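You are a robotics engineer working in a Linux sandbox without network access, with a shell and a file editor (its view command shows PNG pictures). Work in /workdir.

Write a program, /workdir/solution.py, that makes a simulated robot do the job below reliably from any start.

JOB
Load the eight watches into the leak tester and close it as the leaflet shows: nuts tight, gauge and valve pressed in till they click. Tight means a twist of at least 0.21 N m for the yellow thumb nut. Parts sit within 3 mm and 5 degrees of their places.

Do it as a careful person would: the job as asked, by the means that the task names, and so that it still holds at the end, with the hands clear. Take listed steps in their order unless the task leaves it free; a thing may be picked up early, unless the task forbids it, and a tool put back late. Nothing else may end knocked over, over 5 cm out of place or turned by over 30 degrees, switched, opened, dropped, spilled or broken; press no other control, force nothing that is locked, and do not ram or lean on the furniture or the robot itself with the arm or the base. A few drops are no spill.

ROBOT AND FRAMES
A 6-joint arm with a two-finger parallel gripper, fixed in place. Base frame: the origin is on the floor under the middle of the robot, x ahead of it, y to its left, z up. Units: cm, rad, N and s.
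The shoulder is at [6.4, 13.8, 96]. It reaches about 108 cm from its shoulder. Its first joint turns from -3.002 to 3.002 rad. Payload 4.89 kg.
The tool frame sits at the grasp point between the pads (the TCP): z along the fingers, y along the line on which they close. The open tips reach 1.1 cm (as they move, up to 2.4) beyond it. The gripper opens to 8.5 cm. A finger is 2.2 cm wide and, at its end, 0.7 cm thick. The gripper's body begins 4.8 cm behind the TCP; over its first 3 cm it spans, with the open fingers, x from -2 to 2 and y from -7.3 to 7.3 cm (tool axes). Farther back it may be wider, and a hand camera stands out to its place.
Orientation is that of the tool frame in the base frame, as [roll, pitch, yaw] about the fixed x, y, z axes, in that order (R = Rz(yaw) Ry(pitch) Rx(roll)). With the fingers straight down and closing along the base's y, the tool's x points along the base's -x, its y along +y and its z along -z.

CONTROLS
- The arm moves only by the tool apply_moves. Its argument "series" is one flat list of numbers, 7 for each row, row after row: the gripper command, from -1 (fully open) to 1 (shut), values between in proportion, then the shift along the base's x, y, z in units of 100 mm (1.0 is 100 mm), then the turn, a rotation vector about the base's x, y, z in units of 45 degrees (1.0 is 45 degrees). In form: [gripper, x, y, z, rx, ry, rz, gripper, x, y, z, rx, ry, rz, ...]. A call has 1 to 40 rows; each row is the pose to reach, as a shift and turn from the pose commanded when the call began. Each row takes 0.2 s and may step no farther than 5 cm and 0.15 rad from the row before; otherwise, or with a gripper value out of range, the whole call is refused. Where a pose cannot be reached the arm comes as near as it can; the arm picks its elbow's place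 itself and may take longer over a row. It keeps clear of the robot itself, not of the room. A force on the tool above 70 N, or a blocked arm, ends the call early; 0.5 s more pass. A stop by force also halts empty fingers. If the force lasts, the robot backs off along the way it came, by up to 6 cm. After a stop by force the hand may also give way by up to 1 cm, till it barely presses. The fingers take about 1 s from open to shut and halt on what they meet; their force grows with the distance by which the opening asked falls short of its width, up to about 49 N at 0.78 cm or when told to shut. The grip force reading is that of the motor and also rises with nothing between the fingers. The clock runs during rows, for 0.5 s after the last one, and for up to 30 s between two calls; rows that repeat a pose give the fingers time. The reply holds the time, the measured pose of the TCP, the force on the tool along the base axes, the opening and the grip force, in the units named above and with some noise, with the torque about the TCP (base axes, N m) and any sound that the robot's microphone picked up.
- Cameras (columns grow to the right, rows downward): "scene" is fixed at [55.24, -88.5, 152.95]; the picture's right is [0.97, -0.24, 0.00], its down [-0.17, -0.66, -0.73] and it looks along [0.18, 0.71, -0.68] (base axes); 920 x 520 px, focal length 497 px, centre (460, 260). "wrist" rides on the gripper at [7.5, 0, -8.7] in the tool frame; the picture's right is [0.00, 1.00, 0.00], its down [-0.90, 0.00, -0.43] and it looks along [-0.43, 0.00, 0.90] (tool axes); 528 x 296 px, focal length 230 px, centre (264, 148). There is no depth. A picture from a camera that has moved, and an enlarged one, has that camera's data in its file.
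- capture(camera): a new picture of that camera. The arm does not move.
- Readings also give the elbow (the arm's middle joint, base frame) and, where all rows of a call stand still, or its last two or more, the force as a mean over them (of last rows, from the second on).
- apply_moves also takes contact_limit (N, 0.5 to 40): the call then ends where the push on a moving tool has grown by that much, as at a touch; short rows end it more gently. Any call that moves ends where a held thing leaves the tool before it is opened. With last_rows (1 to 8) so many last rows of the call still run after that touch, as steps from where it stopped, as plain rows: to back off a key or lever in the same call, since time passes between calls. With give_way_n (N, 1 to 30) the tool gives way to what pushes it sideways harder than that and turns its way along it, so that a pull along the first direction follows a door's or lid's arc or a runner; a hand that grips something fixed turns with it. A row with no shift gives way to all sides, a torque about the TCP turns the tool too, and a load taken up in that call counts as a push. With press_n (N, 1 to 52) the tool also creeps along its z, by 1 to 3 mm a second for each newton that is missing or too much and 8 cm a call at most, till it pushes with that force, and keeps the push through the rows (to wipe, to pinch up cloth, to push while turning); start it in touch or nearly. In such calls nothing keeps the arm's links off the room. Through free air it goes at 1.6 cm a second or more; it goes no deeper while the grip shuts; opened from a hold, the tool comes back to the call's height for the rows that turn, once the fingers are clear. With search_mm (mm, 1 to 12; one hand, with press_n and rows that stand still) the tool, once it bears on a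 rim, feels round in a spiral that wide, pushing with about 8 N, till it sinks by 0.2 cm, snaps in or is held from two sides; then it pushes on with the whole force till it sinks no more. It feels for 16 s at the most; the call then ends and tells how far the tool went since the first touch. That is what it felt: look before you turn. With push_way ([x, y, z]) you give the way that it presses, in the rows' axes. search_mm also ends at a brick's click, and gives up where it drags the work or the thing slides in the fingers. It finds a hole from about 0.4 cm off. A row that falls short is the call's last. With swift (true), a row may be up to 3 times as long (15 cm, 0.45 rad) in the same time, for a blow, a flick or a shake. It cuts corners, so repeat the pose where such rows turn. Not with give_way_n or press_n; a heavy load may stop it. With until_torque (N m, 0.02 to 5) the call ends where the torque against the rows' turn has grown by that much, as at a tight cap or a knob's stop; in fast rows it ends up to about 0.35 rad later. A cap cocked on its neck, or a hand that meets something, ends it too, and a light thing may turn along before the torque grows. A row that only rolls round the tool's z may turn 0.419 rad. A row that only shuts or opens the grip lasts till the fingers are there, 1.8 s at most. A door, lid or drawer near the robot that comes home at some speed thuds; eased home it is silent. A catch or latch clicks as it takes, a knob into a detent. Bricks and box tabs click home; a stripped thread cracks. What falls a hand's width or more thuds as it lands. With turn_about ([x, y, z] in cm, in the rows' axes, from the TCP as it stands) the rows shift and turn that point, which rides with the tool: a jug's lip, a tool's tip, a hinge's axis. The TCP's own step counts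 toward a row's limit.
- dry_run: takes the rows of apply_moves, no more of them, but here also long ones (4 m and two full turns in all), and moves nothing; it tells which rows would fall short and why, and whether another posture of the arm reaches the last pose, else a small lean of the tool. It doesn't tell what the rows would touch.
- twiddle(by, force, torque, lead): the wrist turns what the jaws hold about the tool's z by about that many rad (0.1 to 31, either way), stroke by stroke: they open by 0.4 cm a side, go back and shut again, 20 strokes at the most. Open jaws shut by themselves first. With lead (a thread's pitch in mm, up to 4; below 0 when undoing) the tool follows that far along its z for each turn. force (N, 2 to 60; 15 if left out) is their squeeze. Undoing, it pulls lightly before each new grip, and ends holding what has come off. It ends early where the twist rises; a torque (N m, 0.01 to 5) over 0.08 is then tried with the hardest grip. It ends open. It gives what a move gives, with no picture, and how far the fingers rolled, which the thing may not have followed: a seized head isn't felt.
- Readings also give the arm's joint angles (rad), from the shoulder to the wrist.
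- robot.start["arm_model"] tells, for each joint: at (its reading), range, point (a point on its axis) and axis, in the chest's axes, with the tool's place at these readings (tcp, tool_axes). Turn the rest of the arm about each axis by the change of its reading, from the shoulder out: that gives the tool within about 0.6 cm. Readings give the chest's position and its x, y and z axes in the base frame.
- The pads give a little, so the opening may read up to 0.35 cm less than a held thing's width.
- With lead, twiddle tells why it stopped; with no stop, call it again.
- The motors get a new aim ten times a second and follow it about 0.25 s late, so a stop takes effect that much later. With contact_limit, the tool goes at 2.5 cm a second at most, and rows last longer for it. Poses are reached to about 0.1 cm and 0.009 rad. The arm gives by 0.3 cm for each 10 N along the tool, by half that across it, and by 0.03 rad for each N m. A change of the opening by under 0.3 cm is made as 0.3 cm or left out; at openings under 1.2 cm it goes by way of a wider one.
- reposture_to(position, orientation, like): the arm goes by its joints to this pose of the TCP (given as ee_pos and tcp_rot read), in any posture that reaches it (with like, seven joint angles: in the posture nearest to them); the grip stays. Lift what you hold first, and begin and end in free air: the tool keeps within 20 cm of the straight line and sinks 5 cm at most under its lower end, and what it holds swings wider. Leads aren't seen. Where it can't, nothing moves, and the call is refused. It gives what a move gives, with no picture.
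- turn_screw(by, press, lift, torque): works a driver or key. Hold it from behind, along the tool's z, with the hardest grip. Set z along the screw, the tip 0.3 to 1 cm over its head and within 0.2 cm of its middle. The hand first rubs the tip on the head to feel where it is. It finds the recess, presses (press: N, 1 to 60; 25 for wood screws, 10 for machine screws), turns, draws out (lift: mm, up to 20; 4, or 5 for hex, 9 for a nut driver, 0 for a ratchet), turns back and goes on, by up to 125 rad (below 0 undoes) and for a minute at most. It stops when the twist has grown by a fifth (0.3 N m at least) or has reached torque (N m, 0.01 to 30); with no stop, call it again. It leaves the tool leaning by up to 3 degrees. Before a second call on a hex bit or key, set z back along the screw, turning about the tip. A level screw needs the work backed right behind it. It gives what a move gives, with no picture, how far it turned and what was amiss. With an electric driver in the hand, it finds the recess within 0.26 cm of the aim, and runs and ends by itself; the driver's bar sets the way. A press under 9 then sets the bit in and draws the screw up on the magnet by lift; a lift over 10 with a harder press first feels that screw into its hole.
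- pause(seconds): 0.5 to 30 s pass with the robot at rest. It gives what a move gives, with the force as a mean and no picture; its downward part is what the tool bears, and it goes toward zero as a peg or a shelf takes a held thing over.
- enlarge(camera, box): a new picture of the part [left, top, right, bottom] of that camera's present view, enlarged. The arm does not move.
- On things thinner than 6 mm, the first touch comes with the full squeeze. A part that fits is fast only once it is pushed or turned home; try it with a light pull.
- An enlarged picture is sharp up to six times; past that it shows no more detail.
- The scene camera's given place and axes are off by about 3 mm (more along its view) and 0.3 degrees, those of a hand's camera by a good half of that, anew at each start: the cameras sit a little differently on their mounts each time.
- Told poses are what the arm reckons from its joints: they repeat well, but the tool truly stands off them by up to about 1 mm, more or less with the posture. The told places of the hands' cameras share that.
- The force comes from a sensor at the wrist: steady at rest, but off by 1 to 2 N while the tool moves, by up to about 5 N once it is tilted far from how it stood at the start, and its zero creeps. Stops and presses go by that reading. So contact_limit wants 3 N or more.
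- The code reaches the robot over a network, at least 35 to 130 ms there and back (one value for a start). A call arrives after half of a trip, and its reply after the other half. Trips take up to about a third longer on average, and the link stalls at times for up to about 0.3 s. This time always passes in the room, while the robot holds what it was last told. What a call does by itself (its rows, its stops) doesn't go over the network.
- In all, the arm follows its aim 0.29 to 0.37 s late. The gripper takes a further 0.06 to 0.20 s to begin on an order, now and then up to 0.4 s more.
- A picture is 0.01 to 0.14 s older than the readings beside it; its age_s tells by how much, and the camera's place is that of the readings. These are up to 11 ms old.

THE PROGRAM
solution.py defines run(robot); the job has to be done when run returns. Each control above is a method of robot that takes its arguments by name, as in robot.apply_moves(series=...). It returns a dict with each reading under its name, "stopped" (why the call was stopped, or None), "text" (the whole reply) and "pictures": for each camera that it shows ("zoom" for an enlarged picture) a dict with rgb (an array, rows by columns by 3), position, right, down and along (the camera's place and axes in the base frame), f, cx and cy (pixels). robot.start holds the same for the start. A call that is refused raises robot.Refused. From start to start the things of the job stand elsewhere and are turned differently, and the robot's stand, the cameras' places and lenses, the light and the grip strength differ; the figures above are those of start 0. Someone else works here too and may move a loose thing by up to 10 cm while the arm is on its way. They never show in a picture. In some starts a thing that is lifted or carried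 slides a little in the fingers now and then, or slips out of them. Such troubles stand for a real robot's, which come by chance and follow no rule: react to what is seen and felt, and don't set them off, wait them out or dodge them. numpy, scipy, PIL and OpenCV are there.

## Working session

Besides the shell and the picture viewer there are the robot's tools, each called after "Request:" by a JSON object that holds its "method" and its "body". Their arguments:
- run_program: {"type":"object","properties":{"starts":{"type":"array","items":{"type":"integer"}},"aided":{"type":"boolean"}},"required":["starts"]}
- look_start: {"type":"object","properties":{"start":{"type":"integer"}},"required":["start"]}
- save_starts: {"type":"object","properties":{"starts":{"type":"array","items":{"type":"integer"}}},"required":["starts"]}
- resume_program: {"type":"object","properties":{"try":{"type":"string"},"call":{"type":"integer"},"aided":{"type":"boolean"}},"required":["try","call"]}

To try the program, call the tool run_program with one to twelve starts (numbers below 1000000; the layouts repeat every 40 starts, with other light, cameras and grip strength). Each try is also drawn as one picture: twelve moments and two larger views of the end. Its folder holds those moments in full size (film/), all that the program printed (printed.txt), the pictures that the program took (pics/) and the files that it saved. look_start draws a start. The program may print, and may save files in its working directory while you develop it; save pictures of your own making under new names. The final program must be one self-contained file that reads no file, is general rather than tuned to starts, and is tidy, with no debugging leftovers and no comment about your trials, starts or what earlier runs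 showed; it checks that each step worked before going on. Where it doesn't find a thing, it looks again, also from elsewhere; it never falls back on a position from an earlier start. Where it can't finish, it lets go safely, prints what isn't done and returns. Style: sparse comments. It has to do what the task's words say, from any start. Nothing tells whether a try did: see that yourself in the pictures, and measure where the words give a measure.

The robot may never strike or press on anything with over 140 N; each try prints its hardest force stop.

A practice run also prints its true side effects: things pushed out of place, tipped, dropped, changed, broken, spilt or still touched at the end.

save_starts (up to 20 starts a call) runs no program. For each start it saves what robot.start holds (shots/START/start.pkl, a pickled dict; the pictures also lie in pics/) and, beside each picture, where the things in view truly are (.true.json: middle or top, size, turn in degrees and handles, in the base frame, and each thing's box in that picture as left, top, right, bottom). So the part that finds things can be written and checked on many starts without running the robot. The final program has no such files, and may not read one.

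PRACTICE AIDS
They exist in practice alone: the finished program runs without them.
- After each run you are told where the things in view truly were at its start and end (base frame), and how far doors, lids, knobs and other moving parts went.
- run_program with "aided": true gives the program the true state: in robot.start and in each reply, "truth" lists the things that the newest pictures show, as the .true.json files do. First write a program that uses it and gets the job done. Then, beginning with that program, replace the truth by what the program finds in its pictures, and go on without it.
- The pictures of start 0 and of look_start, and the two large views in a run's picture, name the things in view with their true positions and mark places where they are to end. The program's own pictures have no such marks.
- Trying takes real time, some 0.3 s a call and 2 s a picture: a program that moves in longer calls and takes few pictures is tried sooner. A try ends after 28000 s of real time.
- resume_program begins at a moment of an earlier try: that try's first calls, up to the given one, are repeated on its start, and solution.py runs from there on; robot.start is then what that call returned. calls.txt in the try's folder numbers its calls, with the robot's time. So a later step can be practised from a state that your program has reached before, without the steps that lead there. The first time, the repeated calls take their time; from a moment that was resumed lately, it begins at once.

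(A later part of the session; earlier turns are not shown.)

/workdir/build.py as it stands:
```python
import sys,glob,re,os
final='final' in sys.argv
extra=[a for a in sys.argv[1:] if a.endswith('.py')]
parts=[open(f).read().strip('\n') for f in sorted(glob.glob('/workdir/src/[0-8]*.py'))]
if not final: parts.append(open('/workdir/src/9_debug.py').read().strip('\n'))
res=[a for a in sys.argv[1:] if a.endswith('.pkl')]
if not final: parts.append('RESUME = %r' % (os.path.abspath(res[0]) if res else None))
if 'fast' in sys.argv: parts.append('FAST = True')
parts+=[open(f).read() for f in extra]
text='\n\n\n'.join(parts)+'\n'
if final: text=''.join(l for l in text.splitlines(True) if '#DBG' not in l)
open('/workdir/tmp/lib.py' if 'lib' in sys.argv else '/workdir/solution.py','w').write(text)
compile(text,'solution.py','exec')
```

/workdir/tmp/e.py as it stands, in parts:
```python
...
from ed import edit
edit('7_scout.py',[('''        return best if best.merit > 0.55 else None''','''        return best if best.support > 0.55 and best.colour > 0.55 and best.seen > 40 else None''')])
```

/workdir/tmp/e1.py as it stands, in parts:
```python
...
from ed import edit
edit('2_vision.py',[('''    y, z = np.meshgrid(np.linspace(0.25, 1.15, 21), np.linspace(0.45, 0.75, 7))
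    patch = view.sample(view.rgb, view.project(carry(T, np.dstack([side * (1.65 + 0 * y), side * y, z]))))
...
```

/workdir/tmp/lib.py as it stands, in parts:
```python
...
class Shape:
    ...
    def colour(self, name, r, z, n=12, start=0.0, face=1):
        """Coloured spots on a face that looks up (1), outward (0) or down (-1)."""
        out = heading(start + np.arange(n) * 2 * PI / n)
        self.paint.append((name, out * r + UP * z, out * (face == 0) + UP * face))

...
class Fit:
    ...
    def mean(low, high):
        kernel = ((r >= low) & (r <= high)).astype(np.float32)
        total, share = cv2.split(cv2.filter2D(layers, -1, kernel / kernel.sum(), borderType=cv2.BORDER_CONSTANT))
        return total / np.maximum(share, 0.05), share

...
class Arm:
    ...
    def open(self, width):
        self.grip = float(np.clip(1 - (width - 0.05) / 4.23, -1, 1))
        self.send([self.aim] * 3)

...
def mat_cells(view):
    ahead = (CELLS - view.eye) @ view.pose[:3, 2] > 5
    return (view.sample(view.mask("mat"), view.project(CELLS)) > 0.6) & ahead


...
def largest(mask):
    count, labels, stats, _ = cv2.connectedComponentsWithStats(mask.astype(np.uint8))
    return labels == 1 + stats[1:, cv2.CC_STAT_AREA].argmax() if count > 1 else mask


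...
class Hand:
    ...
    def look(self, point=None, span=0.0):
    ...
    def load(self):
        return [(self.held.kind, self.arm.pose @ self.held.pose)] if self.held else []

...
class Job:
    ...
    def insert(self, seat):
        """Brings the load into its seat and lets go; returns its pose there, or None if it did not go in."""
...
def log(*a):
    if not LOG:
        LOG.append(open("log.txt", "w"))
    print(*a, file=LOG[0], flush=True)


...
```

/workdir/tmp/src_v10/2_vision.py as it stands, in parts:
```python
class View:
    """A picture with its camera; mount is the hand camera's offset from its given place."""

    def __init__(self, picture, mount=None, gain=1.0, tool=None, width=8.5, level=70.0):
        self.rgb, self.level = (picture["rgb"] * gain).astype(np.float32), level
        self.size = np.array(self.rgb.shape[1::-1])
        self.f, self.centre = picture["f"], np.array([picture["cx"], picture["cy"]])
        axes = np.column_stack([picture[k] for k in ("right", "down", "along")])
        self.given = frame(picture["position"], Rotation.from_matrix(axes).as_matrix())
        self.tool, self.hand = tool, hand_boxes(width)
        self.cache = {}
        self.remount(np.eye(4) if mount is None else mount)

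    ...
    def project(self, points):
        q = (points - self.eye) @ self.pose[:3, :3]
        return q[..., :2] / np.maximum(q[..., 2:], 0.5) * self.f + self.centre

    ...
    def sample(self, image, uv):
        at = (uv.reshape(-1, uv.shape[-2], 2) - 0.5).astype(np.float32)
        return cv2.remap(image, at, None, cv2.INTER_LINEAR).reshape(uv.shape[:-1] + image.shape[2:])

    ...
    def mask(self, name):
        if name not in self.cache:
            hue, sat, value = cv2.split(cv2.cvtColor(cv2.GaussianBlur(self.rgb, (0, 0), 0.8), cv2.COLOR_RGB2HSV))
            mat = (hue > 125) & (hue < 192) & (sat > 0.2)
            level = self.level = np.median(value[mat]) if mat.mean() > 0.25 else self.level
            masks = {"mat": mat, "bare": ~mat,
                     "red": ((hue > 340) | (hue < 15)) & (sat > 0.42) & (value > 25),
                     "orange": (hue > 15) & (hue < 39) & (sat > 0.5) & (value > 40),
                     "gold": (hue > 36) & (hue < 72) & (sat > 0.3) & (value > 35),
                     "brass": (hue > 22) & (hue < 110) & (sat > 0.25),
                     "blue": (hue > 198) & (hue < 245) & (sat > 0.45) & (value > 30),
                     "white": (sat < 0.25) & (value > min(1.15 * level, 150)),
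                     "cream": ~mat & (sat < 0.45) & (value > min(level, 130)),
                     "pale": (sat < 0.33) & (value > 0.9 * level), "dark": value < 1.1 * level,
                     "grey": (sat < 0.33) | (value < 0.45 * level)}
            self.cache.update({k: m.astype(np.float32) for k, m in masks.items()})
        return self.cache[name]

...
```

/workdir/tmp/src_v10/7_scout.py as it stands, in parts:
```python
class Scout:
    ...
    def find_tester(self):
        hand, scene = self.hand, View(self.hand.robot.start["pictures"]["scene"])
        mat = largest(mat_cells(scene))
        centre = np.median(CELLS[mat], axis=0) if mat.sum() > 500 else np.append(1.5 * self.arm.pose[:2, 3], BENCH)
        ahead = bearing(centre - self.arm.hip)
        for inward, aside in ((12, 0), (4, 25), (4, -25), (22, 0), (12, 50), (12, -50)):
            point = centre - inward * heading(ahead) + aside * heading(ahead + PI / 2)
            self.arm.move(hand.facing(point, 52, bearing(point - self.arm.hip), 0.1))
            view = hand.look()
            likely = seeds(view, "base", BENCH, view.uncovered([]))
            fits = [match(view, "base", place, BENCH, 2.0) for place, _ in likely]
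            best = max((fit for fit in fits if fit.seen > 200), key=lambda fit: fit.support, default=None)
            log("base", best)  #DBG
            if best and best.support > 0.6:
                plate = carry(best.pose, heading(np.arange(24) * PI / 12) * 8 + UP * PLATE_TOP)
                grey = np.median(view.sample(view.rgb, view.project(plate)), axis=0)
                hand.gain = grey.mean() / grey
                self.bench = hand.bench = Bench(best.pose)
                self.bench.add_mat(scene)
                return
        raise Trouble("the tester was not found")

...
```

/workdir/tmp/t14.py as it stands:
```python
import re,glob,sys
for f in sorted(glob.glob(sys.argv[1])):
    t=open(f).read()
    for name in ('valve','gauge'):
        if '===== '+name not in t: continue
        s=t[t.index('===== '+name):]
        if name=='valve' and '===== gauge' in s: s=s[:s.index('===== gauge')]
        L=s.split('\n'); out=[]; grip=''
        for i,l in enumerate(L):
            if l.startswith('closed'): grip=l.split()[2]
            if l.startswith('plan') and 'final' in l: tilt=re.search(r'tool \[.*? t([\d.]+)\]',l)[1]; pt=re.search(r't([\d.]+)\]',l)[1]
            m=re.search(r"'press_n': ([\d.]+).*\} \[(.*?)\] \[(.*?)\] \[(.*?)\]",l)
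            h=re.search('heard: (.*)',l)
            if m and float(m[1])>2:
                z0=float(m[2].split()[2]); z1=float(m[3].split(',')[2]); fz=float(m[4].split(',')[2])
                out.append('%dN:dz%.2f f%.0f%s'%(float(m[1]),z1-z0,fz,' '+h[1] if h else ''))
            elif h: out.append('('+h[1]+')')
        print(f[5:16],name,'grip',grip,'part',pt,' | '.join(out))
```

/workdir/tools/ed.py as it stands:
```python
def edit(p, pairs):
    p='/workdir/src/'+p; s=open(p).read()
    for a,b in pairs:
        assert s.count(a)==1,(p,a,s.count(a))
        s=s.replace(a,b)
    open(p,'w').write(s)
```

```bash
cd /workdir && python3 build.py lib && cat > tmp/t23.py <<'EOF'
import sys, glob, pickle; sys.path[:0]=['/workdir/tmp','/workdir/tools']
from lib import *
def stats(rgb):
    h,s,v=cv2.split(cv2.cvtColor(cv2.GaussianBlur(rgb.astype(np.float32),(0,0),0.8),cv2.COLOR_RGB2HSV))
    m=(h>105)&(h<205)&(s>0.3)&(v>25)
    if m.mean()<0.02: return None
    return np.median(h[m]),np.median(s[m]),np.median(v[m]),m.mean(),np.median(rgb[m],0)
R={'wrist':[],'scene':[]}
for d in sorted(glob.glob('shots/*'),key=lambda d:int(d.split('/')[1])):
    st=pickle.load(open(d+'/start.pkl','rb'))
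    for c in R:
        s=stats(st['pictures'][c]['rgb'])
        if s: R[c].append((int(d.split('/')[1]),*s))
        else: print('no mat',d,c)
for c,L in R.items():
    for k,n in ((1,'hue'),(2,'sat'),(3,'val')):
        L.sort(key=lambda r:r[k]); print(c,n,[(r[0],round(float(r[k]),2)) for r in L[:5]],'med',round(float(L[len(L)//2][k]),2),[(r[0],round(float(r[k]),2)) for r in L[-5:]])
G=[]
for d in sorted(glob.glob('runs/*')):
    f=sorted(glob.glob(d+'/c0*.pkl'))
    if f:
        try: s=pickle.load(open(f[0],'rb'))
        except Exception: continue
        g=s['gain']; rgb=s['start']['pictures']['wrist']['rgb']; a,b=stats(rgb),stats(rgb*g)
        if a and b: G.append((d,g,a[0],b[0],b[1],b[4]/b[4][1]))
G.sort(key=lambda r:r[2])
for r in G[:5]+G[-5:]: print(r[0],np.round(r[1],2),round(r[2]),round(r[3]),round(r[4],2),np.round(r[5],2))
print(np.percentile([r[3] for r in G],[0,5,50,95,100]), np.percentile([r[5] for r in G],[0,5,50,95,100],axis=0))
EOF
python3 tmp/t23.py
```

```text
wrist hue [(250, 154.71), (366, 155.27), (12, 156.97), (18, 157.38), (252, 159.38)] med 170.53 [(364, 181.28), (248, 181.68), (335, 182.65), (375, 183.49), (179, 194.99)]
wrist sat [(294, 0.39), (250, 0.4), (246, 0.41), (45, 0.42), (47, 0.42)] med 0.49 [(179, 0.56), (296, 0.56), (361, 0.56), (368, 0.56), (281, 0.57)]
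wrist val [(283, 73.54), (50, 76.7), (247, 79.9), (242, 81.27), (367, 81.59)] med 101.63 [(369, 130.73), (11, 130.87), (253, 131.97), (288, 144.11), (9, 147.01)]
scene hue [(59, 155.79), (250, 156.18), (18, 157.92), (12, 158.17), (246, 160.23)] med 170.56 [(14, 178.23), (375, 179.82), (376, 180.58), (335, 180.75), (52, 181.5)]
scene sat [(47, 0.4), (246, 0.41), (59, 0.42), (9, 0.43), (251, 0.44)] med 0.52 [(1, 0.57), (248, 0.58), (289, 0.58), (296, 0.59), (52, 0.63)]
scene val [(247, 71.46), (297, 72.54), (366, 74.5), (5, 74.5), (54, 75.58)] med 93.31 [(47, 118.49), (53, 119.87), (4, 120.16), (252, 121.74), (292, 136.35)]
runs/015_start12 [0.93 1.   1.08] 157 166 0.52 [0.47 1.   0.88]
runs/016_start12 [0.94 0.99 1.08] 157 166 0.52 [0.48 1.   0.88]
runs/029_start98 [0.94 1.01 1.06] 159 166 0.47 [0.53 1.   0.9 ]
runs/020_start59 [0.98 0.99 1.02] 160 164 0.43 [0.57 1.   0.89]
runs/036_start171 [0.97 1.   1.03] 160 165 0.46 [0.54 1.   0.88]
runs/015_start5 [1.05 1.02 0.93] 178 168 0.53 [0.45 1.   0.89]
runs/019_start5 [1.05 1.02 0.93] 178 168 0.53 [0.45 1.   0.89]
runs/029_start97 [1.04 1.03 0.94] 179 168 0.5 [0.48 1.   0.91]
runs/036_start167 [1.07 1.02 0.92] 180 169 0.51 [0.49 1.   0.9 ]
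runs/037_start160 [1.1  1.01 0.91] 180 167 0.45 [0.54 1.   0.9 ]
[162.91165161 163.67156982 166.90931702 168.35114136 169.17211914] [[0.43002439 1.         0.85996377]
 [0.45753415 1.         0.86840548]
 [0.4990913  1.         0.89186454]
 [0.55152012 1.         0.90464843]
 [0.57828248 1.         0.91136658]]
```

```bash
cd /workdir && cat > tmp/e2.py <<'EOF'
import sys; sys.path.insert(0,'tools')
from ed import edit
edit('2_vision.py',[('''class View:
''','''MAT_COLOUR = np.array([0.5, 1.0, 0.89])


def hsv(rgb):
    return cv2.split(cv2.cvtColor(cv2.GaussianBlur(rgb.astype(np.float32), (0, 0), 0.8), cv2.COLOR_RGB2HSV))


def mat_gain(picture):
    """The channel gains that give the mat in a picture its own colour."""
    hue, sat, value = hsv(picture["rgb"])
    mat = (hue > 100) & (hue < 212) & (sat > 0.3) & (value > 25)
    gain = MAT_COLOUR / (np.median(picture["rgb"][mat], axis=0) + 1) if mat.mean() > 0.05 else np.ones(3)
    return gain / gain.mean()


def balanced(rgb, gain):
    """An image without its colour cast; a burnt-out channel is never left the darkest."""
    even = (rgb * gain).astype(np.float32)
    return np.where(rgb > 249, np.maximum(even, np.median(even, axis=2, keepdims=True)), even)


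class View:
'''),('(picture["rgb"] * gain).astype(np.float32), level','balanced(picture["rgb"], gain), level'),
('cv2.split(cv2.cvtColor(cv2.GaussianBlur(self.rgb, (0, 0), 0.8), cv2.COLOR_RGB2HSV))\n            mat','hsv(self.rgb)\n            mat')])
edit('7_scout.py',[('''        hand, scene = self.hand, View(self.hand.robot.start["pictures"]["scene"])
''','''        hand, picture = self.hand, self.hand.robot.start["pictures"]["scene"]
        scene = View(picture, gain=mat_gain(picture))
'''),('''            view = hand.look()
            likely =''','''            hand.gain = mat_gain(hand.robot.capture(camera="wrist")["pictures"]["wrist"])
            view = hand.look()
            likely ='''),('''                grey = np.median(view.sample(view.rgb, view.project(plate)), axis=0)
''','''                grey = np.median(view.sample(view.rgb, view.project(plate)), axis=0) / hand.gain
                log("gain", hand.gain, grey.mean() / grey, grey)  #DBG
''')])
EOF
python3 tmp/e2.py && python3 build.py lib && cat > tmp/t24.py <<'EOF'
import sys, glob, pickle; sys.path[:0]=['/workdir/tmp','/workdir/tools']
from lib import *
L=[]
for d in sorted(glob.glob('shots/*'),key=lambda d:int(d.split('/')[1])):
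    p=pickle.load(open(d+'/start.pkl','rb'))['pictures']['scene']
    a,b=(largest(mat_cells(View(p,gain=g))) for g in (1.0,mat_gain(p)))
    L.append((b.sum()/max(a.sum(),1),d,int(a.sum()),int(b.sum())))
L.sort(); print(L[:4],L[-4:], min(l[3] for l in L), max(l[3] for l in L))
EOF
python3 tmp/t24.py; python3 build.py final && python3 tools/lint.py && python3 build.py; cat runs/039*/log.txt | grep "^crown" | awk '{print int($2)}' | sort -n | uniq -c | head -12
```

```text
[(np.float64(0.9159571113213497), 'shots/296', 6342, 5809), (np.float64(0.9374389051808406), 'shots/247', 6138, 5754), (np.float64(0.9409962921167178), 'shots/325', 6203, 5837), (np.float64(0.9421258558852299), 'shots/337', 6134, 5779)] [(np.float64(1.0380640716500171), 'shots/332', 5806, 6027), (np.float64(1.043106231837262), 'shots/251', 6194, 6461), (np.float64(1.0440146715571856), 'shots/250', 5998, 6262), (np.float64(1.0620257340811614), 'shots/47', 6062, 6438)] 4978 6589
unused top ['run']
2300 lines; docstrings 73 comments 8 longest 120 over120 0 triple blank 0
     37 0
     21 1
      3 2
      1 6
      1 8
      3 9
      1 11
      1 12
      2 13
      3 14
      3 15
      1 16
```

Request:
{"method": "run_program", "body": {"starts": [179,250,366,375,335,288,283,294,247,253,281,299]}}

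```text
start 179: the program ran to its end; ended at 1519 s after 541 calls; force stops 0; side effects: none; picture: runs/044_start179/film.png
truly, at the start (base frame, cm): red sealing ring middle [89.1, -17.3, 75.5], turned -55.0 degrees; clear pressure barrel middle [75.0, -39.3, 77.5], turned 63.0 degrees; blue pressure lid middle [41.9, -70.5, 75.7], turned 104.0 degrees; carousel disc middle [72.6, -6.4, 74.8], turned -120.0 degrees; orange spacer middle [43.6, -27.0, 74.6], turned -73.0 degrees; sealed grey watch middle [22.2, -52.8, 74.5], turned -130.0 degrees; sealed grey watch middle [26.7, -58.7, 74.5], turned -48.0 degrees; sealed grey watch middle [19.0, -72.7, 74.5], turned 159.0 degrees; sealed grey watch middle [1.8, -67.3, 74.5], turned 118.0 degrees; carousel disc middle [60.8, -20.0, 74.8], turned -158.0 degrees; orange spacer middle [47.0, -23.5, 74.6], turned -120.0 degrees; sealed grey watch middle [33.0, -46.7, 74.5], turned -138.0 degrees; sealed grey watch middle [15.8, -65.8, 74.5], turned -131.0 degrees; sealed grey watch middle [32.2, -55.4, 74.5], turned 111.0 degrees; sealed grey watch middle [20.2, -61.3, 74.5], turned -156.0 degrees; yellow thumb nut middle [7.7, -71.7, 74.9], turned 8.0 degrees
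truly, at the end (base frame, cm): red sealing ring middle [55.0, -45.6, 75.8], turned -86.0 degrees; clear pressure barrel middle [54.9, -45.6, 79.6], turned 53.0 degrees; blue pressure lid middle [53.3, -46.0, 84.3], turned 105.0 degrees; carousel disc middle [54.9, -45.6, 77.6], turned -135.0 degrees; carousel disc middle [54.8, -45.6, 80.4], turned -137.0 degrees; yellow thumb nut middle [61.3, -52.1, 84.8], turned 65.0 degrees; yellow thumb nut middle [45.9, -48.0, 84.8], turned -121.0 degrees; yellow thumb nut middle [57.2, -36.7, 84.8], turned 105.0 degrees; pressure gauge middle [54.8, -45.6, 86.9], turned 12.0 degrees; red relief valve middle [41.9, -44.7, 77.9], turned 120.0 degrees; fitting holder middle [37.5, -36.8, 74.9], turned -135.0 degrees; leaflet middle [76.2, -70.7, 87.3], turned -135.0 degrees
A watch slipped out of the fingers.
A nut slipped out of the fingers.

start 250: the program ran to its end; ended at 1558 s after 548 calls; force stops 0; side effects: none; picture: runs/044_start250/film.png
truly, at the start (base frame, cm): red sealing ring middle [86.5, 33.7, 75.5], turned 15.0 degrees; clear pressure barrel middle [88.3, 11.3, 77.5], turned -100.0 degrees; blue pressure lid middle [81.1, -38.9, 75.7], turned 172.0 degrees; carousel disc middle [62.7, 40.1, 74.8], turned 134.0 degrees; orange spacer middle [57.8, 3.6, 74.6], turned 163.0 degrees; sealed grey watch middle [81.4, -23.5, 74.5], turned 114.0 degrees; sealed grey watch middle [57.1, -24.1, 74.5], turned -126.0 degrees; sealed grey watch middle [54.9, -39.1, 74.5], turned -81.0 degrees; sealed grey watch middle [53.5, -45.2, 74.5], turned 61.0 degrees; carousel disc middle [63.4, 16.8, 74.8], turned -91.0 degrees; orange spacer middle [55.4, -2.5, 74.6], turned 6.0 degrees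; sealed grey watch middle [64.4, -25.3, 74.5], turned -82.0 degrees; sealed grey watch middle [54.4, -52.2, 74.5], turned -49.0 degrees; sealed grey watch middle [62.2, -38.5, 74.5], turned -170.0 degrees; sealed grey watch middle [62.9, -44.9, 74.5], turned -87.0 degrees; yellow thumb nut middle [69.8, -56.4, 74.9], turned 33.0 degrees
truly, at the end (base frame, cm): red sealing ring middle [76.0, -8.6, 75.8], turned -24.0 degrees; clear pressure barrel middle [76.0, -8.5, 79.6], turned -117.0 degrees; blue pressure lid middle [75.2, -9.8, 84.3], turned 150.0 degrees; carousel disc middle [76.0, -8.5, 77.6], turned 91.0 degrees; sealed grey watch middle [72.1, -8.5, 80.5], turned -179.0 degrees; carousel disc middle [76.1, -8.5, 80.4], turned -90.0 degrees; sealed grey watch middle [72.1, -8.6, 77.7], turned -178.0 degrees; sealed grey watch middle [75.9, -4.6, 77.7], turned 90.0 degrees; sealed grey watch middle [76.0, -4.6, 80.5], turned 91.0 degrees; yellow thumb nut middle [85.2, -8.5, 84.8], turned 34.0 degrees; yellow thumb nut middle [71.4, -16.5, 84.8], turned -84.0 degrees; yellow thumb nut middle [71.4, -0.5, 84.8], turned -127.0 degrees; pressure gauge middle [76.0, -8.5, 86.9], turned 124.0 degrees; red relief valve middle [66.2, -17.0, 77.9], turned 174.0 degrees; fitting holder middle [57.5, -14.5, 74.9], turned -90.0 degrees; leaflet middle [108.6, -9.7, 87.3], turned -90.0 degrees

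start 366: the program ran to its end; ended at 1475 s after 550 calls; force stops 0; side effects: none; picture: runs/044_start366/film.png
truly, at the start (base frame, cm): red sealing ring middle [86.9, 24.5, 75.5], turned 1.0 degrees; clear pressure barrel middle [81.0, 1.7, 77.5], turned 2.0 degrees; blue pressure lid middle [85.6, -48.7, 75.7], turned 92.0 degrees; carousel disc middle [65.5, 24.5, 74.8], turned -176.0 degrees; orange spacer middle [61.1, -7.7, 74.6], turned 6.0 degrees; sealed grey watch middle [53.4, -34.3, 74.5], turned 88.0 degrees; sealed grey watch middle [55.6, -44.1, 74.5], turned -109.0 degrees; sealed grey watch middle [58.4, -68.0, 74.5], turned -86.0 degrees; sealed grey watch middle [74.3, -63.0, 74.5], turned 74.0 degrees; carousel disc middle [61.6, 4.9, 74.8], turned 69.0 degrees; orange spacer middle [58.6, -12.9, 74.6], turned -41.0 degrees; sealed grey watch middle [70.2, -33.7, 74.5], turned -106.0 degrees; sealed grey watch middle [63.4, -40.1, 74.5], turned -88.0 degrees; sealed grey watch middle [58.4, -62.0, 74.5], turned -173.0 degrees; sealed grey watch middle [70.3, -53.4, 74.5], turned -65.0 degrees; yellow thumb nut middle [65.6, -65.0, 74.9], turned -104.0 degrees
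truly, at the end (base frame, cm): red sealing ring middle [76.0, -18.4, 75.8], turned -28.0 degrees; clear pressure barrel middle [76.0, -18.4, 79.6], turned -26.0 degrees; blue pressure lid middle [75.2, -19.8, 84.3], turned 150.0 degrees; carousel disc middle [76.0, -18.4, 77.6], turned 180.0 degrees; sealed grey watch middle [76.0, -22.3, 77.7], turned -90.0 degrees; sealed grey watch middle [72.2, -18.4, 77.7], turned 180.0 degrees; sealed grey watch middle [76.1, -22.3, 80.5], turned -90.0 degrees; carousel disc middle [76.0, -18.5, 80.4], turned 90.0 degrees; sealed grey watch middle [72.1, -18.4, 80.5], turned 180.0 degrees; yellow thumb nut middle [71.4, -26.5, 84.8], turned -125.0 degrees; yellow thumb nut middle [71.4, -10.5, 84.8], turned 79.0 degrees; yellow thumb nut middle [85.2, -18.5, 84.8], turned -26.0 degrees; pressure gauge middle [76.0, -18.5, 86.9], turned -169.0 degrees; red relief valve middle [66.2, -27.0, 77.9], turned 168.0 degrees; fitting holder middle [57.5, -24.5, 74.9], turned -90.0 degrees; leaflet middle [104.3, -11.9, 87.3], turned -97.0 degrees

start 375: the program ran to its end; ended at 1728 s after 605 calls; force stops 0; side effects: none; picture: runs/044_start375/film.png
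truly, at the start (base frame, cm): red sealing ring middle [73.7, 30.5, 75.5], turned -2.0 degrees; clear pressure barrel middle [74.8, 9.1, 77.5], turned -5.0 degrees; blue pressure lid middle [78.4, -36.9, 75.7], turned 7.0 degrees; carousel disc middle [56.2, 24.8, 74.8], turned -86.0 degrees; orange spacer middle [63.5, -0.8, 74.6], turned -72.0 degrees; sealed grey watch middle [54.2, -5.2, 74.5], turned -49.0 degrees; sealed grey watch middle [77.6, -53.8, 74.5], turned -169.0 degrees; sealed grey watch middle [66.7, -51.9, 74.5], turned -95.0 degrees; sealed grey watch middle [50.5, -39.5, 74.5], turned 42.0 degrees; carousel disc middle [53.1, 9.5, 74.8], turned 177.0 degrees; orange spacer middle [47.4, -17.7, 74.6], turned -61.0 degrees; sealed grey watch middle [61.6, -31.7, 74.5], turned -14.0 degrees; sealed grey watch middle [58.3, -38.6, 74.5], turned -80.0 degrees; sealed grey watch middle [63.1, -59.5, 74.5], turned -1.0 degrees; sealed grey watch middle [56.1, -49.3, 74.5], turned -92.0 degrees; yellow thumb nut middle [50.3, -53.3, 74.9], turned -155.0 degrees
truly, at the end (base frame, cm): red sealing ring middle [70.9, -13.4, 75.8], turned -27.0 degrees; clear pressure barrel middle [70.9, -13.5, 79.6], turned -26.0 degrees; blue pressure lid middle [70.2, -12.2, 84.3], turned 30.0 degrees; carousel disc middle [70.9, -13.5, 77.6], turned -90.0 degrees; sealed grey watch middle [67.1, -13.4, 80.5], turned 179.0 degrees; sealed grey watch middle [71.1, -9.6, 80.5], turned 89.0 degrees; sealed grey watch middle [71.0, -9.6, 77.7], turned 90.0 degrees; carousel disc middle [71.0, -13.5, 80.4], turned 179.0 degrees; sealed grey watch middle [67.0, -13.5, 77.7], turned 180.0 degrees; yellow thumb nut middle [66.4, -21.5, 84.8], turned -128.0 degrees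; yellow thumb nut middle [66.4, -5.5, 84.8], turned 26.0 degrees; yellow thumb nut middle [80.2, -13.5, 84.8], turned 51.0 degrees; pressure gauge middle [71.0, -13.5, 86.9], turned -108.0 degrees; red relief valve middle [61.2, -22.0, 77.9], turned 146.0 degrees; fitting holder middle [52.5, -19.5, 74.9], turned -90.0 degrees; leaflet middle [101.4, -1.9, 87.3], turned -95.0 degrees
A watch slipped out of the fingers.

start 335: the program ran to its end; ended at 1581 s after 573 calls; force stops 0; side effects: none; picture: runs/044_start335/film.png
truly, at the start (base frame, cm): red sealing ring middle [73.7, 30.5, 75.5], turned -2.0 degrees; clear pressure barrel middle [74.8, 9.1, 77.5], turned -5.0 degrees; blue pressure lid middle [78.4, -36.9, 75.7], turned 7.0 degrees; carousel disc middle [56.2, 24.8, 74.8], turned -86.0 degrees; orange spacer middle [63.5, -0.8, 74.6], turned -72.0 degrees; sealed grey watch middle [54.2, -5.2, 74.5], turned -49.0 degrees; sealed grey watch middle [77.6, -53.8, 74.5], turned -169.0 degrees; sealed grey watch middle [66.7, -51.9, 74.5], turned -95.0 degrees; sealed grey watch middle [50.5, -39.5, 74.5], turned 42.0 degrees; carousel disc middle [53.1, 9.5, 74.8], turned 177.0 degrees; orange spacer middle [47.4, -17.7, 74.6], turned -61.0 degrees; sealed grey watch middle [61.6, -31.7, 74.5], turned -14.0 degrees; sealed grey watch middle [58.3, -38.6, 74.5], turned -80.0 degrees; sealed grey watch middle [63.1, -59.5, 74.5], turned -1.0 degrees; sealed grey watch middle [56.1, -49.3, 74.5], turned -92.0 degrees; yellow thumb nut middle [50.3, -53.3, 74.9], turned -155.0 degrees
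truly, at the end (base frame, cm): red sealing ring middle [71.0, -13.5, 75.8], turned -32.0 degrees; clear pressure barrel middle [70.9, -13.4, 79.6], turned -21.0 degrees; blue pressure lid middle [70.2, -12.2, 84.3], turned 30.0 degrees; carousel disc middle [71.0, -13.5, 77.6], turned -90.0 degrees; carousel disc middle [71.1, -13.4, 80.4], turned -180.0 degrees; yellow thumb nut middle [66.4, -21.5, 84.8], turned -163.0 degrees; yellow thumb nut middle [80.2, -13.5, 84.8], turned 28.0 degrees; yellow thumb nut middle [66.4, -5.5, 84.8], turned 86.0 degrees; pressure gauge middle [71.0, -13.5, 86.9], turned -83.0 degrees; red relief valve middle [61.2, -22.0, 77.9], turned 166.0 degrees; fitting holder middle [52.5, -19.5, 74.9], turned -90.0 degrees; leaflet middle [101.4, -1.9, 87.3], turned -95.0 degrees

start 288: the program ran to its end; ended at 1660 s after 602 calls; force stops 0; side effects: none; picture: runs/044_start288/film.png
truly, at the start (base frame, cm): red sealing ring middle [89.5, 31.3, 75.5], turned -6.0 degrees; clear pressure barrel middle [89.4, 7.1, 77.5], turned 55.0 degrees; blue pressure lid middle [86.6, -40.9, 75.7], turned 69.0 degrees; carousel disc middle [68.5, 32.5, 74.8], turned -100.0 degrees; orange spacer middle [62.8, -9.9, 74.6], turned 170.0 degrees; sealed grey watch middle [62.0, -35.0, 74.5], turned -67.0 degrees; sealed grey watch middle [65.8, -43.3, 74.5], turned -27.0 degrees; sealed grey watch middle [59.6, -43.6, 74.5], turned -171.0 degrees; sealed grey watch middle [61.1, -51.6, 74.5], turned -87.0 degrees; carousel disc middle [66.3, 11.3, 74.8], turned -58.0 degrees; orange spacer middle [63.7, -5.2, 74.6], turned 66.0 degrees; sealed grey watch middle [69.2, -34.3, 74.5], turned -93.0 degrees; sealed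 grey watch middle [66.8, -55.3, 74.5], turned -11.0 degrees; sealed grey watch middle [86.9, -60.1, 74.5], turned 37.0 degrees; sealed grey watch middle [69.3, -49.3, 74.5], turned -97.0 degrees; yellow thumb nut middle [61.2, -57.6, 74.9], turned 6.0 degrees
truly, at the end (base frame, cm): red sealing ring middle [81.0, -13.5, 75.8], turned -37.0 degrees; clear pressure barrel middle [81.0, -13.5, 79.6], turned 36.0 degrees; blue pressure lid middle [80.2, -12.2, 84.3], turned 30.0 degrees; carousel disc middle [81.0, -13.6, 80.4], turned -90.0 degrees; sealed grey watch middle [81.0, -9.7, 77.7], turned 90.0 degrees; sealed grey watch middle [77.1, -13.5, 77.7], turned -180.0 degrees; carousel disc middle [81.0, -13.6, 77.6], turned -90.0 degrees; yellow thumb nut middle [76.4, -5.5, 84.8], turned 38.0 degrees; yellow thumb nut middle [76.4, -21.5, 84.8], turned 16.0 degrees; yellow thumb nut middle [90.2, -13.5, 84.8], turned -60.0 degrees; pressure gauge middle [81.0, -13.5, 86.9], turned -178.0 degrees; red relief valve middle [71.2, -22.0, 77.9], turned -131.0 degrees; fitting holder middle [62.5, -19.5, 74.9], turned -90.0 degrees; leaflet middle [113.8, -15.7, 87.3], turned -91.0 degrees
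A nut slipped out of the fingers.

start 283: the program ran to its end; ended at 1465 s after 493 calls; force stops 0; side effects: none; picture: runs/044_start283/film.png
truly, at the start (base frame, cm): red sealing ring middle [80.1, 22.8, 75.5], turned -15.0 degrees; clear pressure barrel middle [82.8, -0.1, 77.5], turned -67.0 degrees; blue pressure lid middle [76.7, -45.1, 75.7], turned 117.0 degrees; carousel disc middle [61.0, 28.6, 74.8], turned 91.0 degrees; orange spacer middle [49.6, -15.5, 74.6], turned -10.0 degrees; sealed grey watch middle [53.6, -35.4, 74.5], turned -23.0 degrees; sealed grey watch middle [57.6, -62.1, 74.5], turned 119.0 degrees; sealed grey watch middle [76.9, -69.9, 74.5], turned -2.0 degrees; sealed grey watch middle [51.3, -68.9, 74.5], turned 48.0 degrees; carousel disc middle [54.9, 7.3, 74.8], turned -105.0 degrees; orange spacer middle [56.5, -16.2, 74.6], turned -71.0 degrees; sealed grey watch middle [49.0, -48.1, 74.5], turned 157.0 degrees; sealed grey watch middle [49.2, -6.9, 74.5], turned -16.0 degrees; sealed grey watch middle [60.2, -42.5, 74.5], turned -170.0 degrees; sealed grey watch middle [59.7, -52.0, 74.5], turned -117.0 degrees; yellow thumb nut middle [50.1, -63.1, 74.9], turned 178.0 degrees
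truly, at the end (base frame, cm): red sealing ring middle [71.0, -18.4, 75.8], turned -50.0 degrees; clear pressure barrel middle [71.0, -18.4, 79.6], turned -83.0 degrees; blue pressure lid middle [70.2, -19.8, 84.3], turned 150.0 degrees; carousel disc middle [71.0, -18.5, 80.4], turned 91.0 degrees; carousel disc middle [71.0, -18.5, 77.6], turned -90.0 degrees; sealed grey watch middle [67.1, -18.4, 77.7], turned 180.0 degrees; yellow thumb nut middle [66.4, -26.5, 84.8], turned -153.0 degrees; yellow thumb nut middle [66.4, -10.5, 84.8], turned 158.0 degrees; yellow thumb nut middle [80.2, -18.5, 84.8], turned 169.0 degrees; pressure gauge middle [71.0, -18.4, 86.9], turned 78.0 degrees; red relief valve middle [61.2, -27.0, 77.9], turned -144.0 degrees; fitting holder middle [52.5, -24.5, 74.9], turned -90.0 degrees; leaflet middle [105.0, -20.2, 87.3], turned -87.0 degrees

start 294: the program ran to its end; ended at 1454 s after 501 calls; force stops 0; side effects: none; picture: runs/044_start294/film.png
truly, at the start (base frame, cm): red sealing ring middle [78.9, 41.0, 75.5], turned 5.0 degrees; clear pressure barrel middle [78.2, 16.5, 77.5], turned -116.0 degrees; blue pressure lid middle [80.9, -26.7, 75.7], turned 81.0 degrees; carousel disc middle [60.5, 37.6, 74.8], turned -96.0 degrees; orange spacer middle [58.9, -17.6, 74.6], turned 88.0 degrees; sealed grey watch middle [50.5, -27.8, 74.5], turned -73.0 degrees; sealed grey watch middle [71.9, -60.4, 74.5], turned 14.0 degrees; sealed grey watch middle [56.9, -47.2, 74.5], turned -2.0 degrees; sealed grey watch middle [53.5, -37.1, 74.5], turned -96.0 degrees; carousel disc middle [52.6, 19.7, 74.8], turned -88.0 degrees; orange spacer middle [51.7, 4.5, 74.6], turned 80.0 degrees; sealed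 grey watch middle [61.9, -30.8, 74.5], turned -107.0 degrees; sealed grey watch middle [51.3, -47.7, 74.5], turned -11.0 degrees; sealed grey watch middle [65.3, -23.6, 74.5], turned 139.0 degrees; sealed grey watch middle [66.5, -39.2, 74.5], turned -88.0 degrees; yellow thumb nut middle [72.5, -43.4, 74.9], turned 152.0 degrees
truly, at the end (base frame, cm): red sealing ring middle [71.1, -3.4, 75.8], turned -41.0 degrees; clear pressure barrel middle [71.0, -3.5, 79.6], turned -150.0 degrees; blue pressure lid middle [70.3, -4.9, 84.3], turned 150.0 degrees; carousel disc middle [71.0, -3.5, 77.6], turned -90.0 degrees; carousel disc middle [71.0, -3.5, 80.4], turned -89.0 degrees; sealed grey watch middle [67.1, -3.5, 77.7], turned -180.0 degrees; yellow thumb nut middle [66.4, 4.5, 84.8], turned -160.0 degrees; yellow thumb nut middle [80.2, -3.5, 84.8], turned 164.0 degrees; yellow thumb nut middle [66.4, -11.5, 84.8], turned 65.0 degrees; pressure gauge middle [71.0, -3.5, 86.9], turned 94.0 degrees; red relief valve middle [61.2, -12.0, 77.9], turned 156.0 degrees; fitting holder middle [52.3, -8.9, 74.9], turned -93.0 degrees; leaflet middle [104.7, 1.5, 87.3], turned -91.0 degrees

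start 247: the program ran to its end; ended at 1586 s after 552 calls; force stops 0; side effects: none; picture: runs/044_start247/film.png
truly, at the start (base frame, cm): red sealing ring middle [84.9, 36.0, 75.5], turned -14.0 degrees; clear pressure barrel middle [83.7, 11.2, 77.5], turned 60.0 degrees; blue pressure lid middle [87.7, -37.4, 75.7], turned -86.0 degrees; carousel disc middle [61.0, 34.0, 74.8], turned -81.0 degrees; orange spacer middle [57.3, 1.8, 74.6], turned -100.0 degrees; sealed grey watch middle [62.3, -50.5, 74.5], turned 146.0 degrees; sealed grey watch middle [82.4, -52.1, 74.5], turned -139.0 degrees; sealed grey watch middle [56.6, -31.8, 74.5], turned 167.0 degrees; sealed grey watch middle [73.4, -45.2, 74.5], turned -171.0 degrees; carousel disc middle [62.9, 15.2, 74.8], turned -103.0 degrees; orange spacer middle [60.2, -3.9, 74.6], turned 104.0 degrees; sealed grey watch middle [61.8, -23.5, 74.5], turned -93.0 degrees; sealed grey watch middle [64.1, -38.6, 74.5], turned 133.0 degrees; sealed grey watch middle [73.1, -24.6, 74.5], turned -69.0 degrees; sealed grey watch middle [71.5, -39.0, 74.5], turned -76.0 degrees; yellow thumb nut middle [69.6, -60.6, 74.9], turned -170.0 degrees
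truly, at the end (base frame, cm): red sealing ring middle [76.0, -8.4, 75.8], turned -39.0 degrees; clear pressure barrel middle [76.0, -8.5, 79.6], turned 50.0 degrees; blue pressure lid middle [77.6, -8.5, 84.3], turned -90.0 degrees; carousel disc middle [76.0, -8.5, 77.6], turned -90.0 degrees; sealed grey watch middle [75.9, -12.4, 77.7], turned -90.0 degrees; sealed grey watch middle [72.1, -8.5, 80.5], turned -178.0 degrees; carousel disc middle [76.0, -8.5, 80.4], turned -89.0 degrees; sealed grey watch middle [72.0, -8.5, 77.7], turned 180.0 degrees; yellow thumb nut middle [71.4, -16.5, 84.8], turned -170.0 degrees; yellow thumb nut middle [71.4, -0.5, 84.8], turned -49.0 degrees; yellow thumb nut middle [85.2, -8.5, 84.8], turned -19.0 degrees; pressure gauge middle [76.1, -8.5, 86.9], turned -174.0 degrees; red relief valve middle [66.2, -17.0, 77.9], turned 145.0 degrees; fitting holder middle [57.5, -14.5, 74.9], turned -90.0 degrees; leaflet middle [108.5, -2.3, 87.3], turned -97.0 degrees
A watch slipped out of the fingers.

start 253: the program ran to its end; ended at 1543 s after 541 calls; force stops 0; side effects: none; picture: runs/044_start253/film.png
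truly, at the start (base frame, cm): red sealing ring middle [78.5, 27.0, 75.5], turned 1.0 degrees; clear pressure barrel middle [78.5, 3.7, 77.5], turned 0.0 degrees; blue pressure lid middle [87.4, -47.8, 75.7], turned -178.0 degrees; carousel disc middle [60.7, 24.8, 74.8], turned -100.0 degrees; orange spacer middle [57.1, -7.9, 74.6], turned 125.0 degrees; sealed grey watch middle [57.7, -37.4, 74.5], turned -15.0 degrees; sealed grey watch middle [78.4, -68.2, 74.5], turned -21.0 degrees; sealed grey watch middle [56.5, -43.4, 74.5], turned -178.0 degrees; sealed grey watch middle [61.9, -63.2, 74.5], turned -16.0 degrees; carousel disc middle [60.5, 5.9, 74.8], turned -55.0 degrees; orange spacer middle [57.9, -14.8, 74.6], turned 119.0 degrees; sealed grey watch middle [71.9, -44.9, 74.5], turned 73.0 degrees; sealed grey watch middle [64.0, -42.7, 74.5], turned -82.0 degrees; sealed grey watch middle [68.5, -31.9, 74.5], turned 78.0 degrees; sealed grey watch middle [68.8, -56.3, 74.5], turned -120.0 degrees; yellow thumb nut middle [56.1, -61.3, 74.9], turned 96.0 degrees
truly, at the end (base frame, cm): red sealing ring middle [76.0, -18.4, 75.8], turned -35.0 degrees; clear pressure barrel middle [76.0, -18.5, 79.6], turned -15.0 degrees; blue pressure lid middle [75.3, -19.8, 84.3], turned 150.0 degrees; carousel disc middle [76.0, -18.5, 77.6], turned -90.0 degrees; carousel disc middle [76.0, -18.6, 80.4], turned -90.0 degrees; sealed grey watch middle [76.1, -22.5, 77.7], turned -90.0 degrees; yellow thumb nut middle [71.4, -26.5, 84.8], turned 93.0 degrees; yellow thumb nut middle [71.4, -10.5, 84.8], turned -51.0 degrees; yellow thumb nut middle [85.2, -18.5, 84.8], turned -139.0 degrees; pressure gauge middle [76.0, -18.5, 86.9], turned 159.0 degrees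; red relief valve middle [66.2, -27.0, 77.9], turned -74.0 degrees; fitting holder middle [57.5, -24.5, 74.9], turned -90.0 degrees; leaflet middle [102.4, -7.1, 87.3], turned -80.0 degrees

start 281: the program ran to its end; ended at 1583 s after 570 calls; force stops 0; side effects: none; picture: runs/044_start281/film.png
truly, at the start (base frame, cm): red sealing ring middle [91.2, 28.4, 75.5], turned 10.0 degrees; clear pressure barrel middle [98.4, 8.4, 77.5], turned -96.0 degrees; blue pressure lid middle [94.8, -52.0, 75.7], turned -83.0 degrees; carousel disc middle [70.6, 28.4, 74.8], turned 8.0 degrees; orange spacer middle [82.6, 4.5, 74.6], turned -83.0 degrees; sealed grey watch middle [72.7, -29.8, 74.5], turned -94.0 degrees; sealed grey watch middle [68.3, -39.1, 74.5], turned -115.0 degrees; sealed grey watch middle [65.0, -56.8, 74.5], turned 76.0 degrees; sealed grey watch middle [66.5, -47.5, 74.5], turned 91.0 degrees; carousel disc middle [71.2, 9.0, 74.8], turned 158.0 degrees; orange spacer middle [68.8, -6.4, 74.6], turned 84.0 degrees; sealed grey watch middle [77.2, -57.1, 74.5], turned 155.0 degrees; sealed grey watch middle [74.4, -36.6, 74.5], turned -88.0 degrees; sealed grey watch middle [75.9, -68.8, 74.5], turned -70.0 degrees; sealed grey watch middle [77.4, -49.9, 74.5], turned -71.0 degrees; yellow thumb nut middle [75.8, -42.9, 74.9], turned -61.0 degrees
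truly, at the end (base frame, cm): red sealing ring middle [86.1, -13.5, 75.8], turned -27.0 degrees; clear pressure barrel middle [85.9, -13.5, 79.6], turned -145.0 degrees; blue pressure lid middle [87.5, -13.6, 84.3], turned -90.0 degrees; carousel disc middle [86.0, -13.5, 77.6], turned 0.0 degrees; carousel disc middle [86.0, -13.4, 80.4], turned 180.0 degrees; yellow thumb nut middle [81.4, -5.5, 84.8], turned -8.0 degrees; yellow thumb nut middle [81.4, -21.5, 84.8], turned -88.0 degrees; yellow thumb nut middle [95.2, -13.5, 84.8], turned -51.0 degrees; pressure gauge middle [86.0, -13.6, 86.9], turned -142.0 degrees; red relief valve middle [76.2, -22.0, 77.9], turned 144.0 degrees; fitting holder middle [67.5, -19.5, 74.9], turned -90.0 degrees; leaflet middle [121.5, -13.5, 87.3], turned -90.0 degrees

start 299: the program ran to its end; ended at 1584 s after 564 calls; force stops 0; side effects: none; picture: runs/044_start299/film.png
truly, at the start (base frame, cm): red sealing ring middle [89.1, -17.3, 75.5], turned -55.0 degrees; clear pressure barrel middle [75.0, -39.3, 77.5], turned 63.0 degrees; blue pressure lid middle [41.9, -70.5, 75.7], turned 104.0 degrees; carousel disc middle [72.6, -6.4, 74.8], turned -120.0 degrees; orange spacer middle [43.6, -27.0, 74.6], turned -73.0 degrees; sealed grey watch middle [22.2, -52.8, 74.5], turned -130.0 degrees; sealed grey watch middle [26.7, -58.7, 74.5], turned -48.0 degrees; sealed grey watch middle [19.0, -72.7, 74.5], turned 159.0 degrees; sealed grey watch middle [1.8, -67.3, 74.5], turned 118.0 degrees; carousel disc middle [60.8, -20.0, 74.8], turned -158.0 degrees; orange spacer middle [47.0, -23.5, 74.6], turned -120.0 degrees; sealed grey watch middle [33.0, -46.7, 74.5], turned -138.0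 degrees; sealed grey watch middle [15.8, -65.8, 74.5], turned -131.0 degrees; sealed grey watch middle [32.2, -55.4, 74.5], turned 111.0 degrees; sealed grey watch middle [20.2, -61.3, 74.5], turned -156.0 degrees; yellow thumb nut middle [7.7, -71.7, 74.9], turned 8.0 degrees
truly, at the end (base frame, cm): red sealing ring middle [54.9, -45.6, 75.8], turned -95.0 degrees; clear pressure barrel middle [54.8, -45.6, 79.6], turned 49.0 degrees; blue pressure lid middle [53.4, -45.9, 84.3], turned 105.0 degrees; carousel disc middle [54.9, -45.6, 77.6], turned -135.0 degrees; sealed grey watch middle [57.6, -42.8, 77.7], turned 45.0 degrees; sealed grey watch middle [52.0, -42.9, 80.5], turned 135.0 degrees; carousel disc middle [54.8, -45.6, 80.4], turned -134.0 degrees; sealed grey watch middle [52.1, -42.7, 77.7], turned 135.0 degrees; yellow thumb nut middle [57.2, -36.7, 84.8], turned 85.0 degrees; yellow thumb nut middle [45.9, -48.0, 84.8], turned 178.0 degrees; yellow thumb nut middle [61.3, -52.1, 84.8], turned 148.0 degrees; pressure gauge middle [54.9, -45.5, 86.9], turned -9.0 degrees; red relief valve middle [41.9, -44.7, 77.9], turned 123.0 degrees; fitting holder middle [37.5, -36.8, 74.9], turned -135.0 degrees; leaflet middle [76.2, -70.7, 87.3], turned -135.0 degrees
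A watch slipped out of the fingers.
A barrel slipped out of the fingers.
A nut slipped out of the fingers.
A nut slipped out of the fingers.
```

```bash
cd /workdir; cp -r src tmp/src_v11; cat runs/044*/log.txt | grep "^crown" | awk '{print int($2)}' | sort -n | uniq -c | head -8; python3 tmp/t14.py 'runs/044*/log.txt' | cut -c1-170 | head -14; grep -h "^tightened" runs/044*/log.txt | awk '{print $2}' | sort | uniq -c; grep -h "^twiddle" runs/044_start299/log.txt | tail -2 | cut -c1-330; python3 - <<'EOF'
import json
for s in (294,240):
    d=json.load(open(f'/workdir/shots/{s}/pics/000_scene.true.json'))
    L=d if isinstance(d,list) else d.get('things',d)
    print(s,[t for t in L if 'holder' in t['name']])
EOF
grep "   block" runs/044_start294/log.txt runs/039_start200/log.txt | cut -c1-120; python3 build.py final && python3 tools/lint.py; grep -n "log(\|keep(\|FAST\|open(\"\|pickle" solution.py | head; grep -n "#" solution.py
```

```text
     32 0
     26 1
      2 2
      3 8
      3 9
      3 10
      4 11
      4 12
044_start17 valve grip 39.8 part 82.8 28N:dz-0.62 f27 snap
044_start17 gauge grip 39.0 part 0.0 28N:dz-0.12 f27 snap
044_start24 valve grip 37.9 part 82.7 28N:dz-1.07 f25 snap
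044_start24 gauge grip 36.9 part 0.1 28N:dz-0.12 f26 snap
044_start25 valve grip 42.5 part 82.6 28N:dz-1.08 f25 snap
044_start25 gauge grip 41.1 part 0.1 28N:dz-0.10 f27 snap
044_start25 valve grip 41.7 part 81.4 28N:dz-0.79 f26 snap
044_start25 gauge grip 40.4 part 47.8 28N:dz-0.05 f28 | 42N:dz-0.13 f41 snap | (snap gauge[76.05 -18.50 85.11 y-30.0 t0.3] s0.94 c1.00 n120 [0.02 0.01 0.04 y0.0 t0.3])
044_start28 valve grip 51.0 part 82.5 28N:dz-1.19 f26 | 42N:dz-0.40 f42 snap | (snap valve[76.12 -21.93 75.89 y-134.9 t1.3] s0.93 c1.00 n76 [-0.01 -0.02 -0.05 y0.0 t1.3])
044_start28 gauge grip 49.1 part 0.0 28N:dz-0.12 f28 snap
044_start28 valve grip 40.6 part 81.7 28N:dz-1.08 f26 snap
044_start28 gauge grip 40.2 part 0.0 28N:dz-0.12 f28 snap
044_start28 valve grip 46.2 part 83.0 28N:dz-0.97 f26 snap
044_start28 gauge grip 46.1 part 46.9 28N:dz-0.03 f27 | 42N:dz-0.14 f43 snap | (snap gauge[80.92 -13.46 85.13 y164.9 t0.3] s0.94 c1.00 n121 [0.03 -0.01 0.04 y-0.0 t0.3])
     72 True
twiddle [45.92, -47.92, 86.85] 0.0 the twist at the wrist rose to the torque asked for fingers rolled: 0.0 | strokes: 2
twiddle [57.08, -36.65, 86.78] 0.576 the twist at the wrist rose to the torque asked for fingers rolled: 0.576 | strokes: 2
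294 []
240 []
runs/044_start294/log.txt:   block[52.23 -8.92 73.99 y-2.7 t0.0] s1.00 c1.00 n84 r1.25 
runs/039_start200/log.txt:   block[68.56 -8.78 73.96 y-0.9 t0.0] s1.00 c1.00 n84 r1.26 
unused top ['run']
2300 lines; docstrings 73 comments 8 longest 120 over120 0 triple blank 0
825:    image = view.mask(colour) if colour else np.log(view.rgb[..., 0] + 15)
398:# The height at which a small part is widest.
694:# Tilt, height of the stem's tip, and the distance from there to the bulk, of parts on their side.
813:# Colour, height, and the radii between which the colour is present and absent.
1243:# Width between the pads, height of the fingertips over the foot, distance from the axis, number of headings.
1248:# The tilts at which a part may be set down, best first. From the small ones it tips upright.
1876:# The turns that a disc's play on the post allows.
1878:# The push that the pads can pass on without sliding.
1880:# The height at which a part has arrived when it touches, if not nearly none.
```

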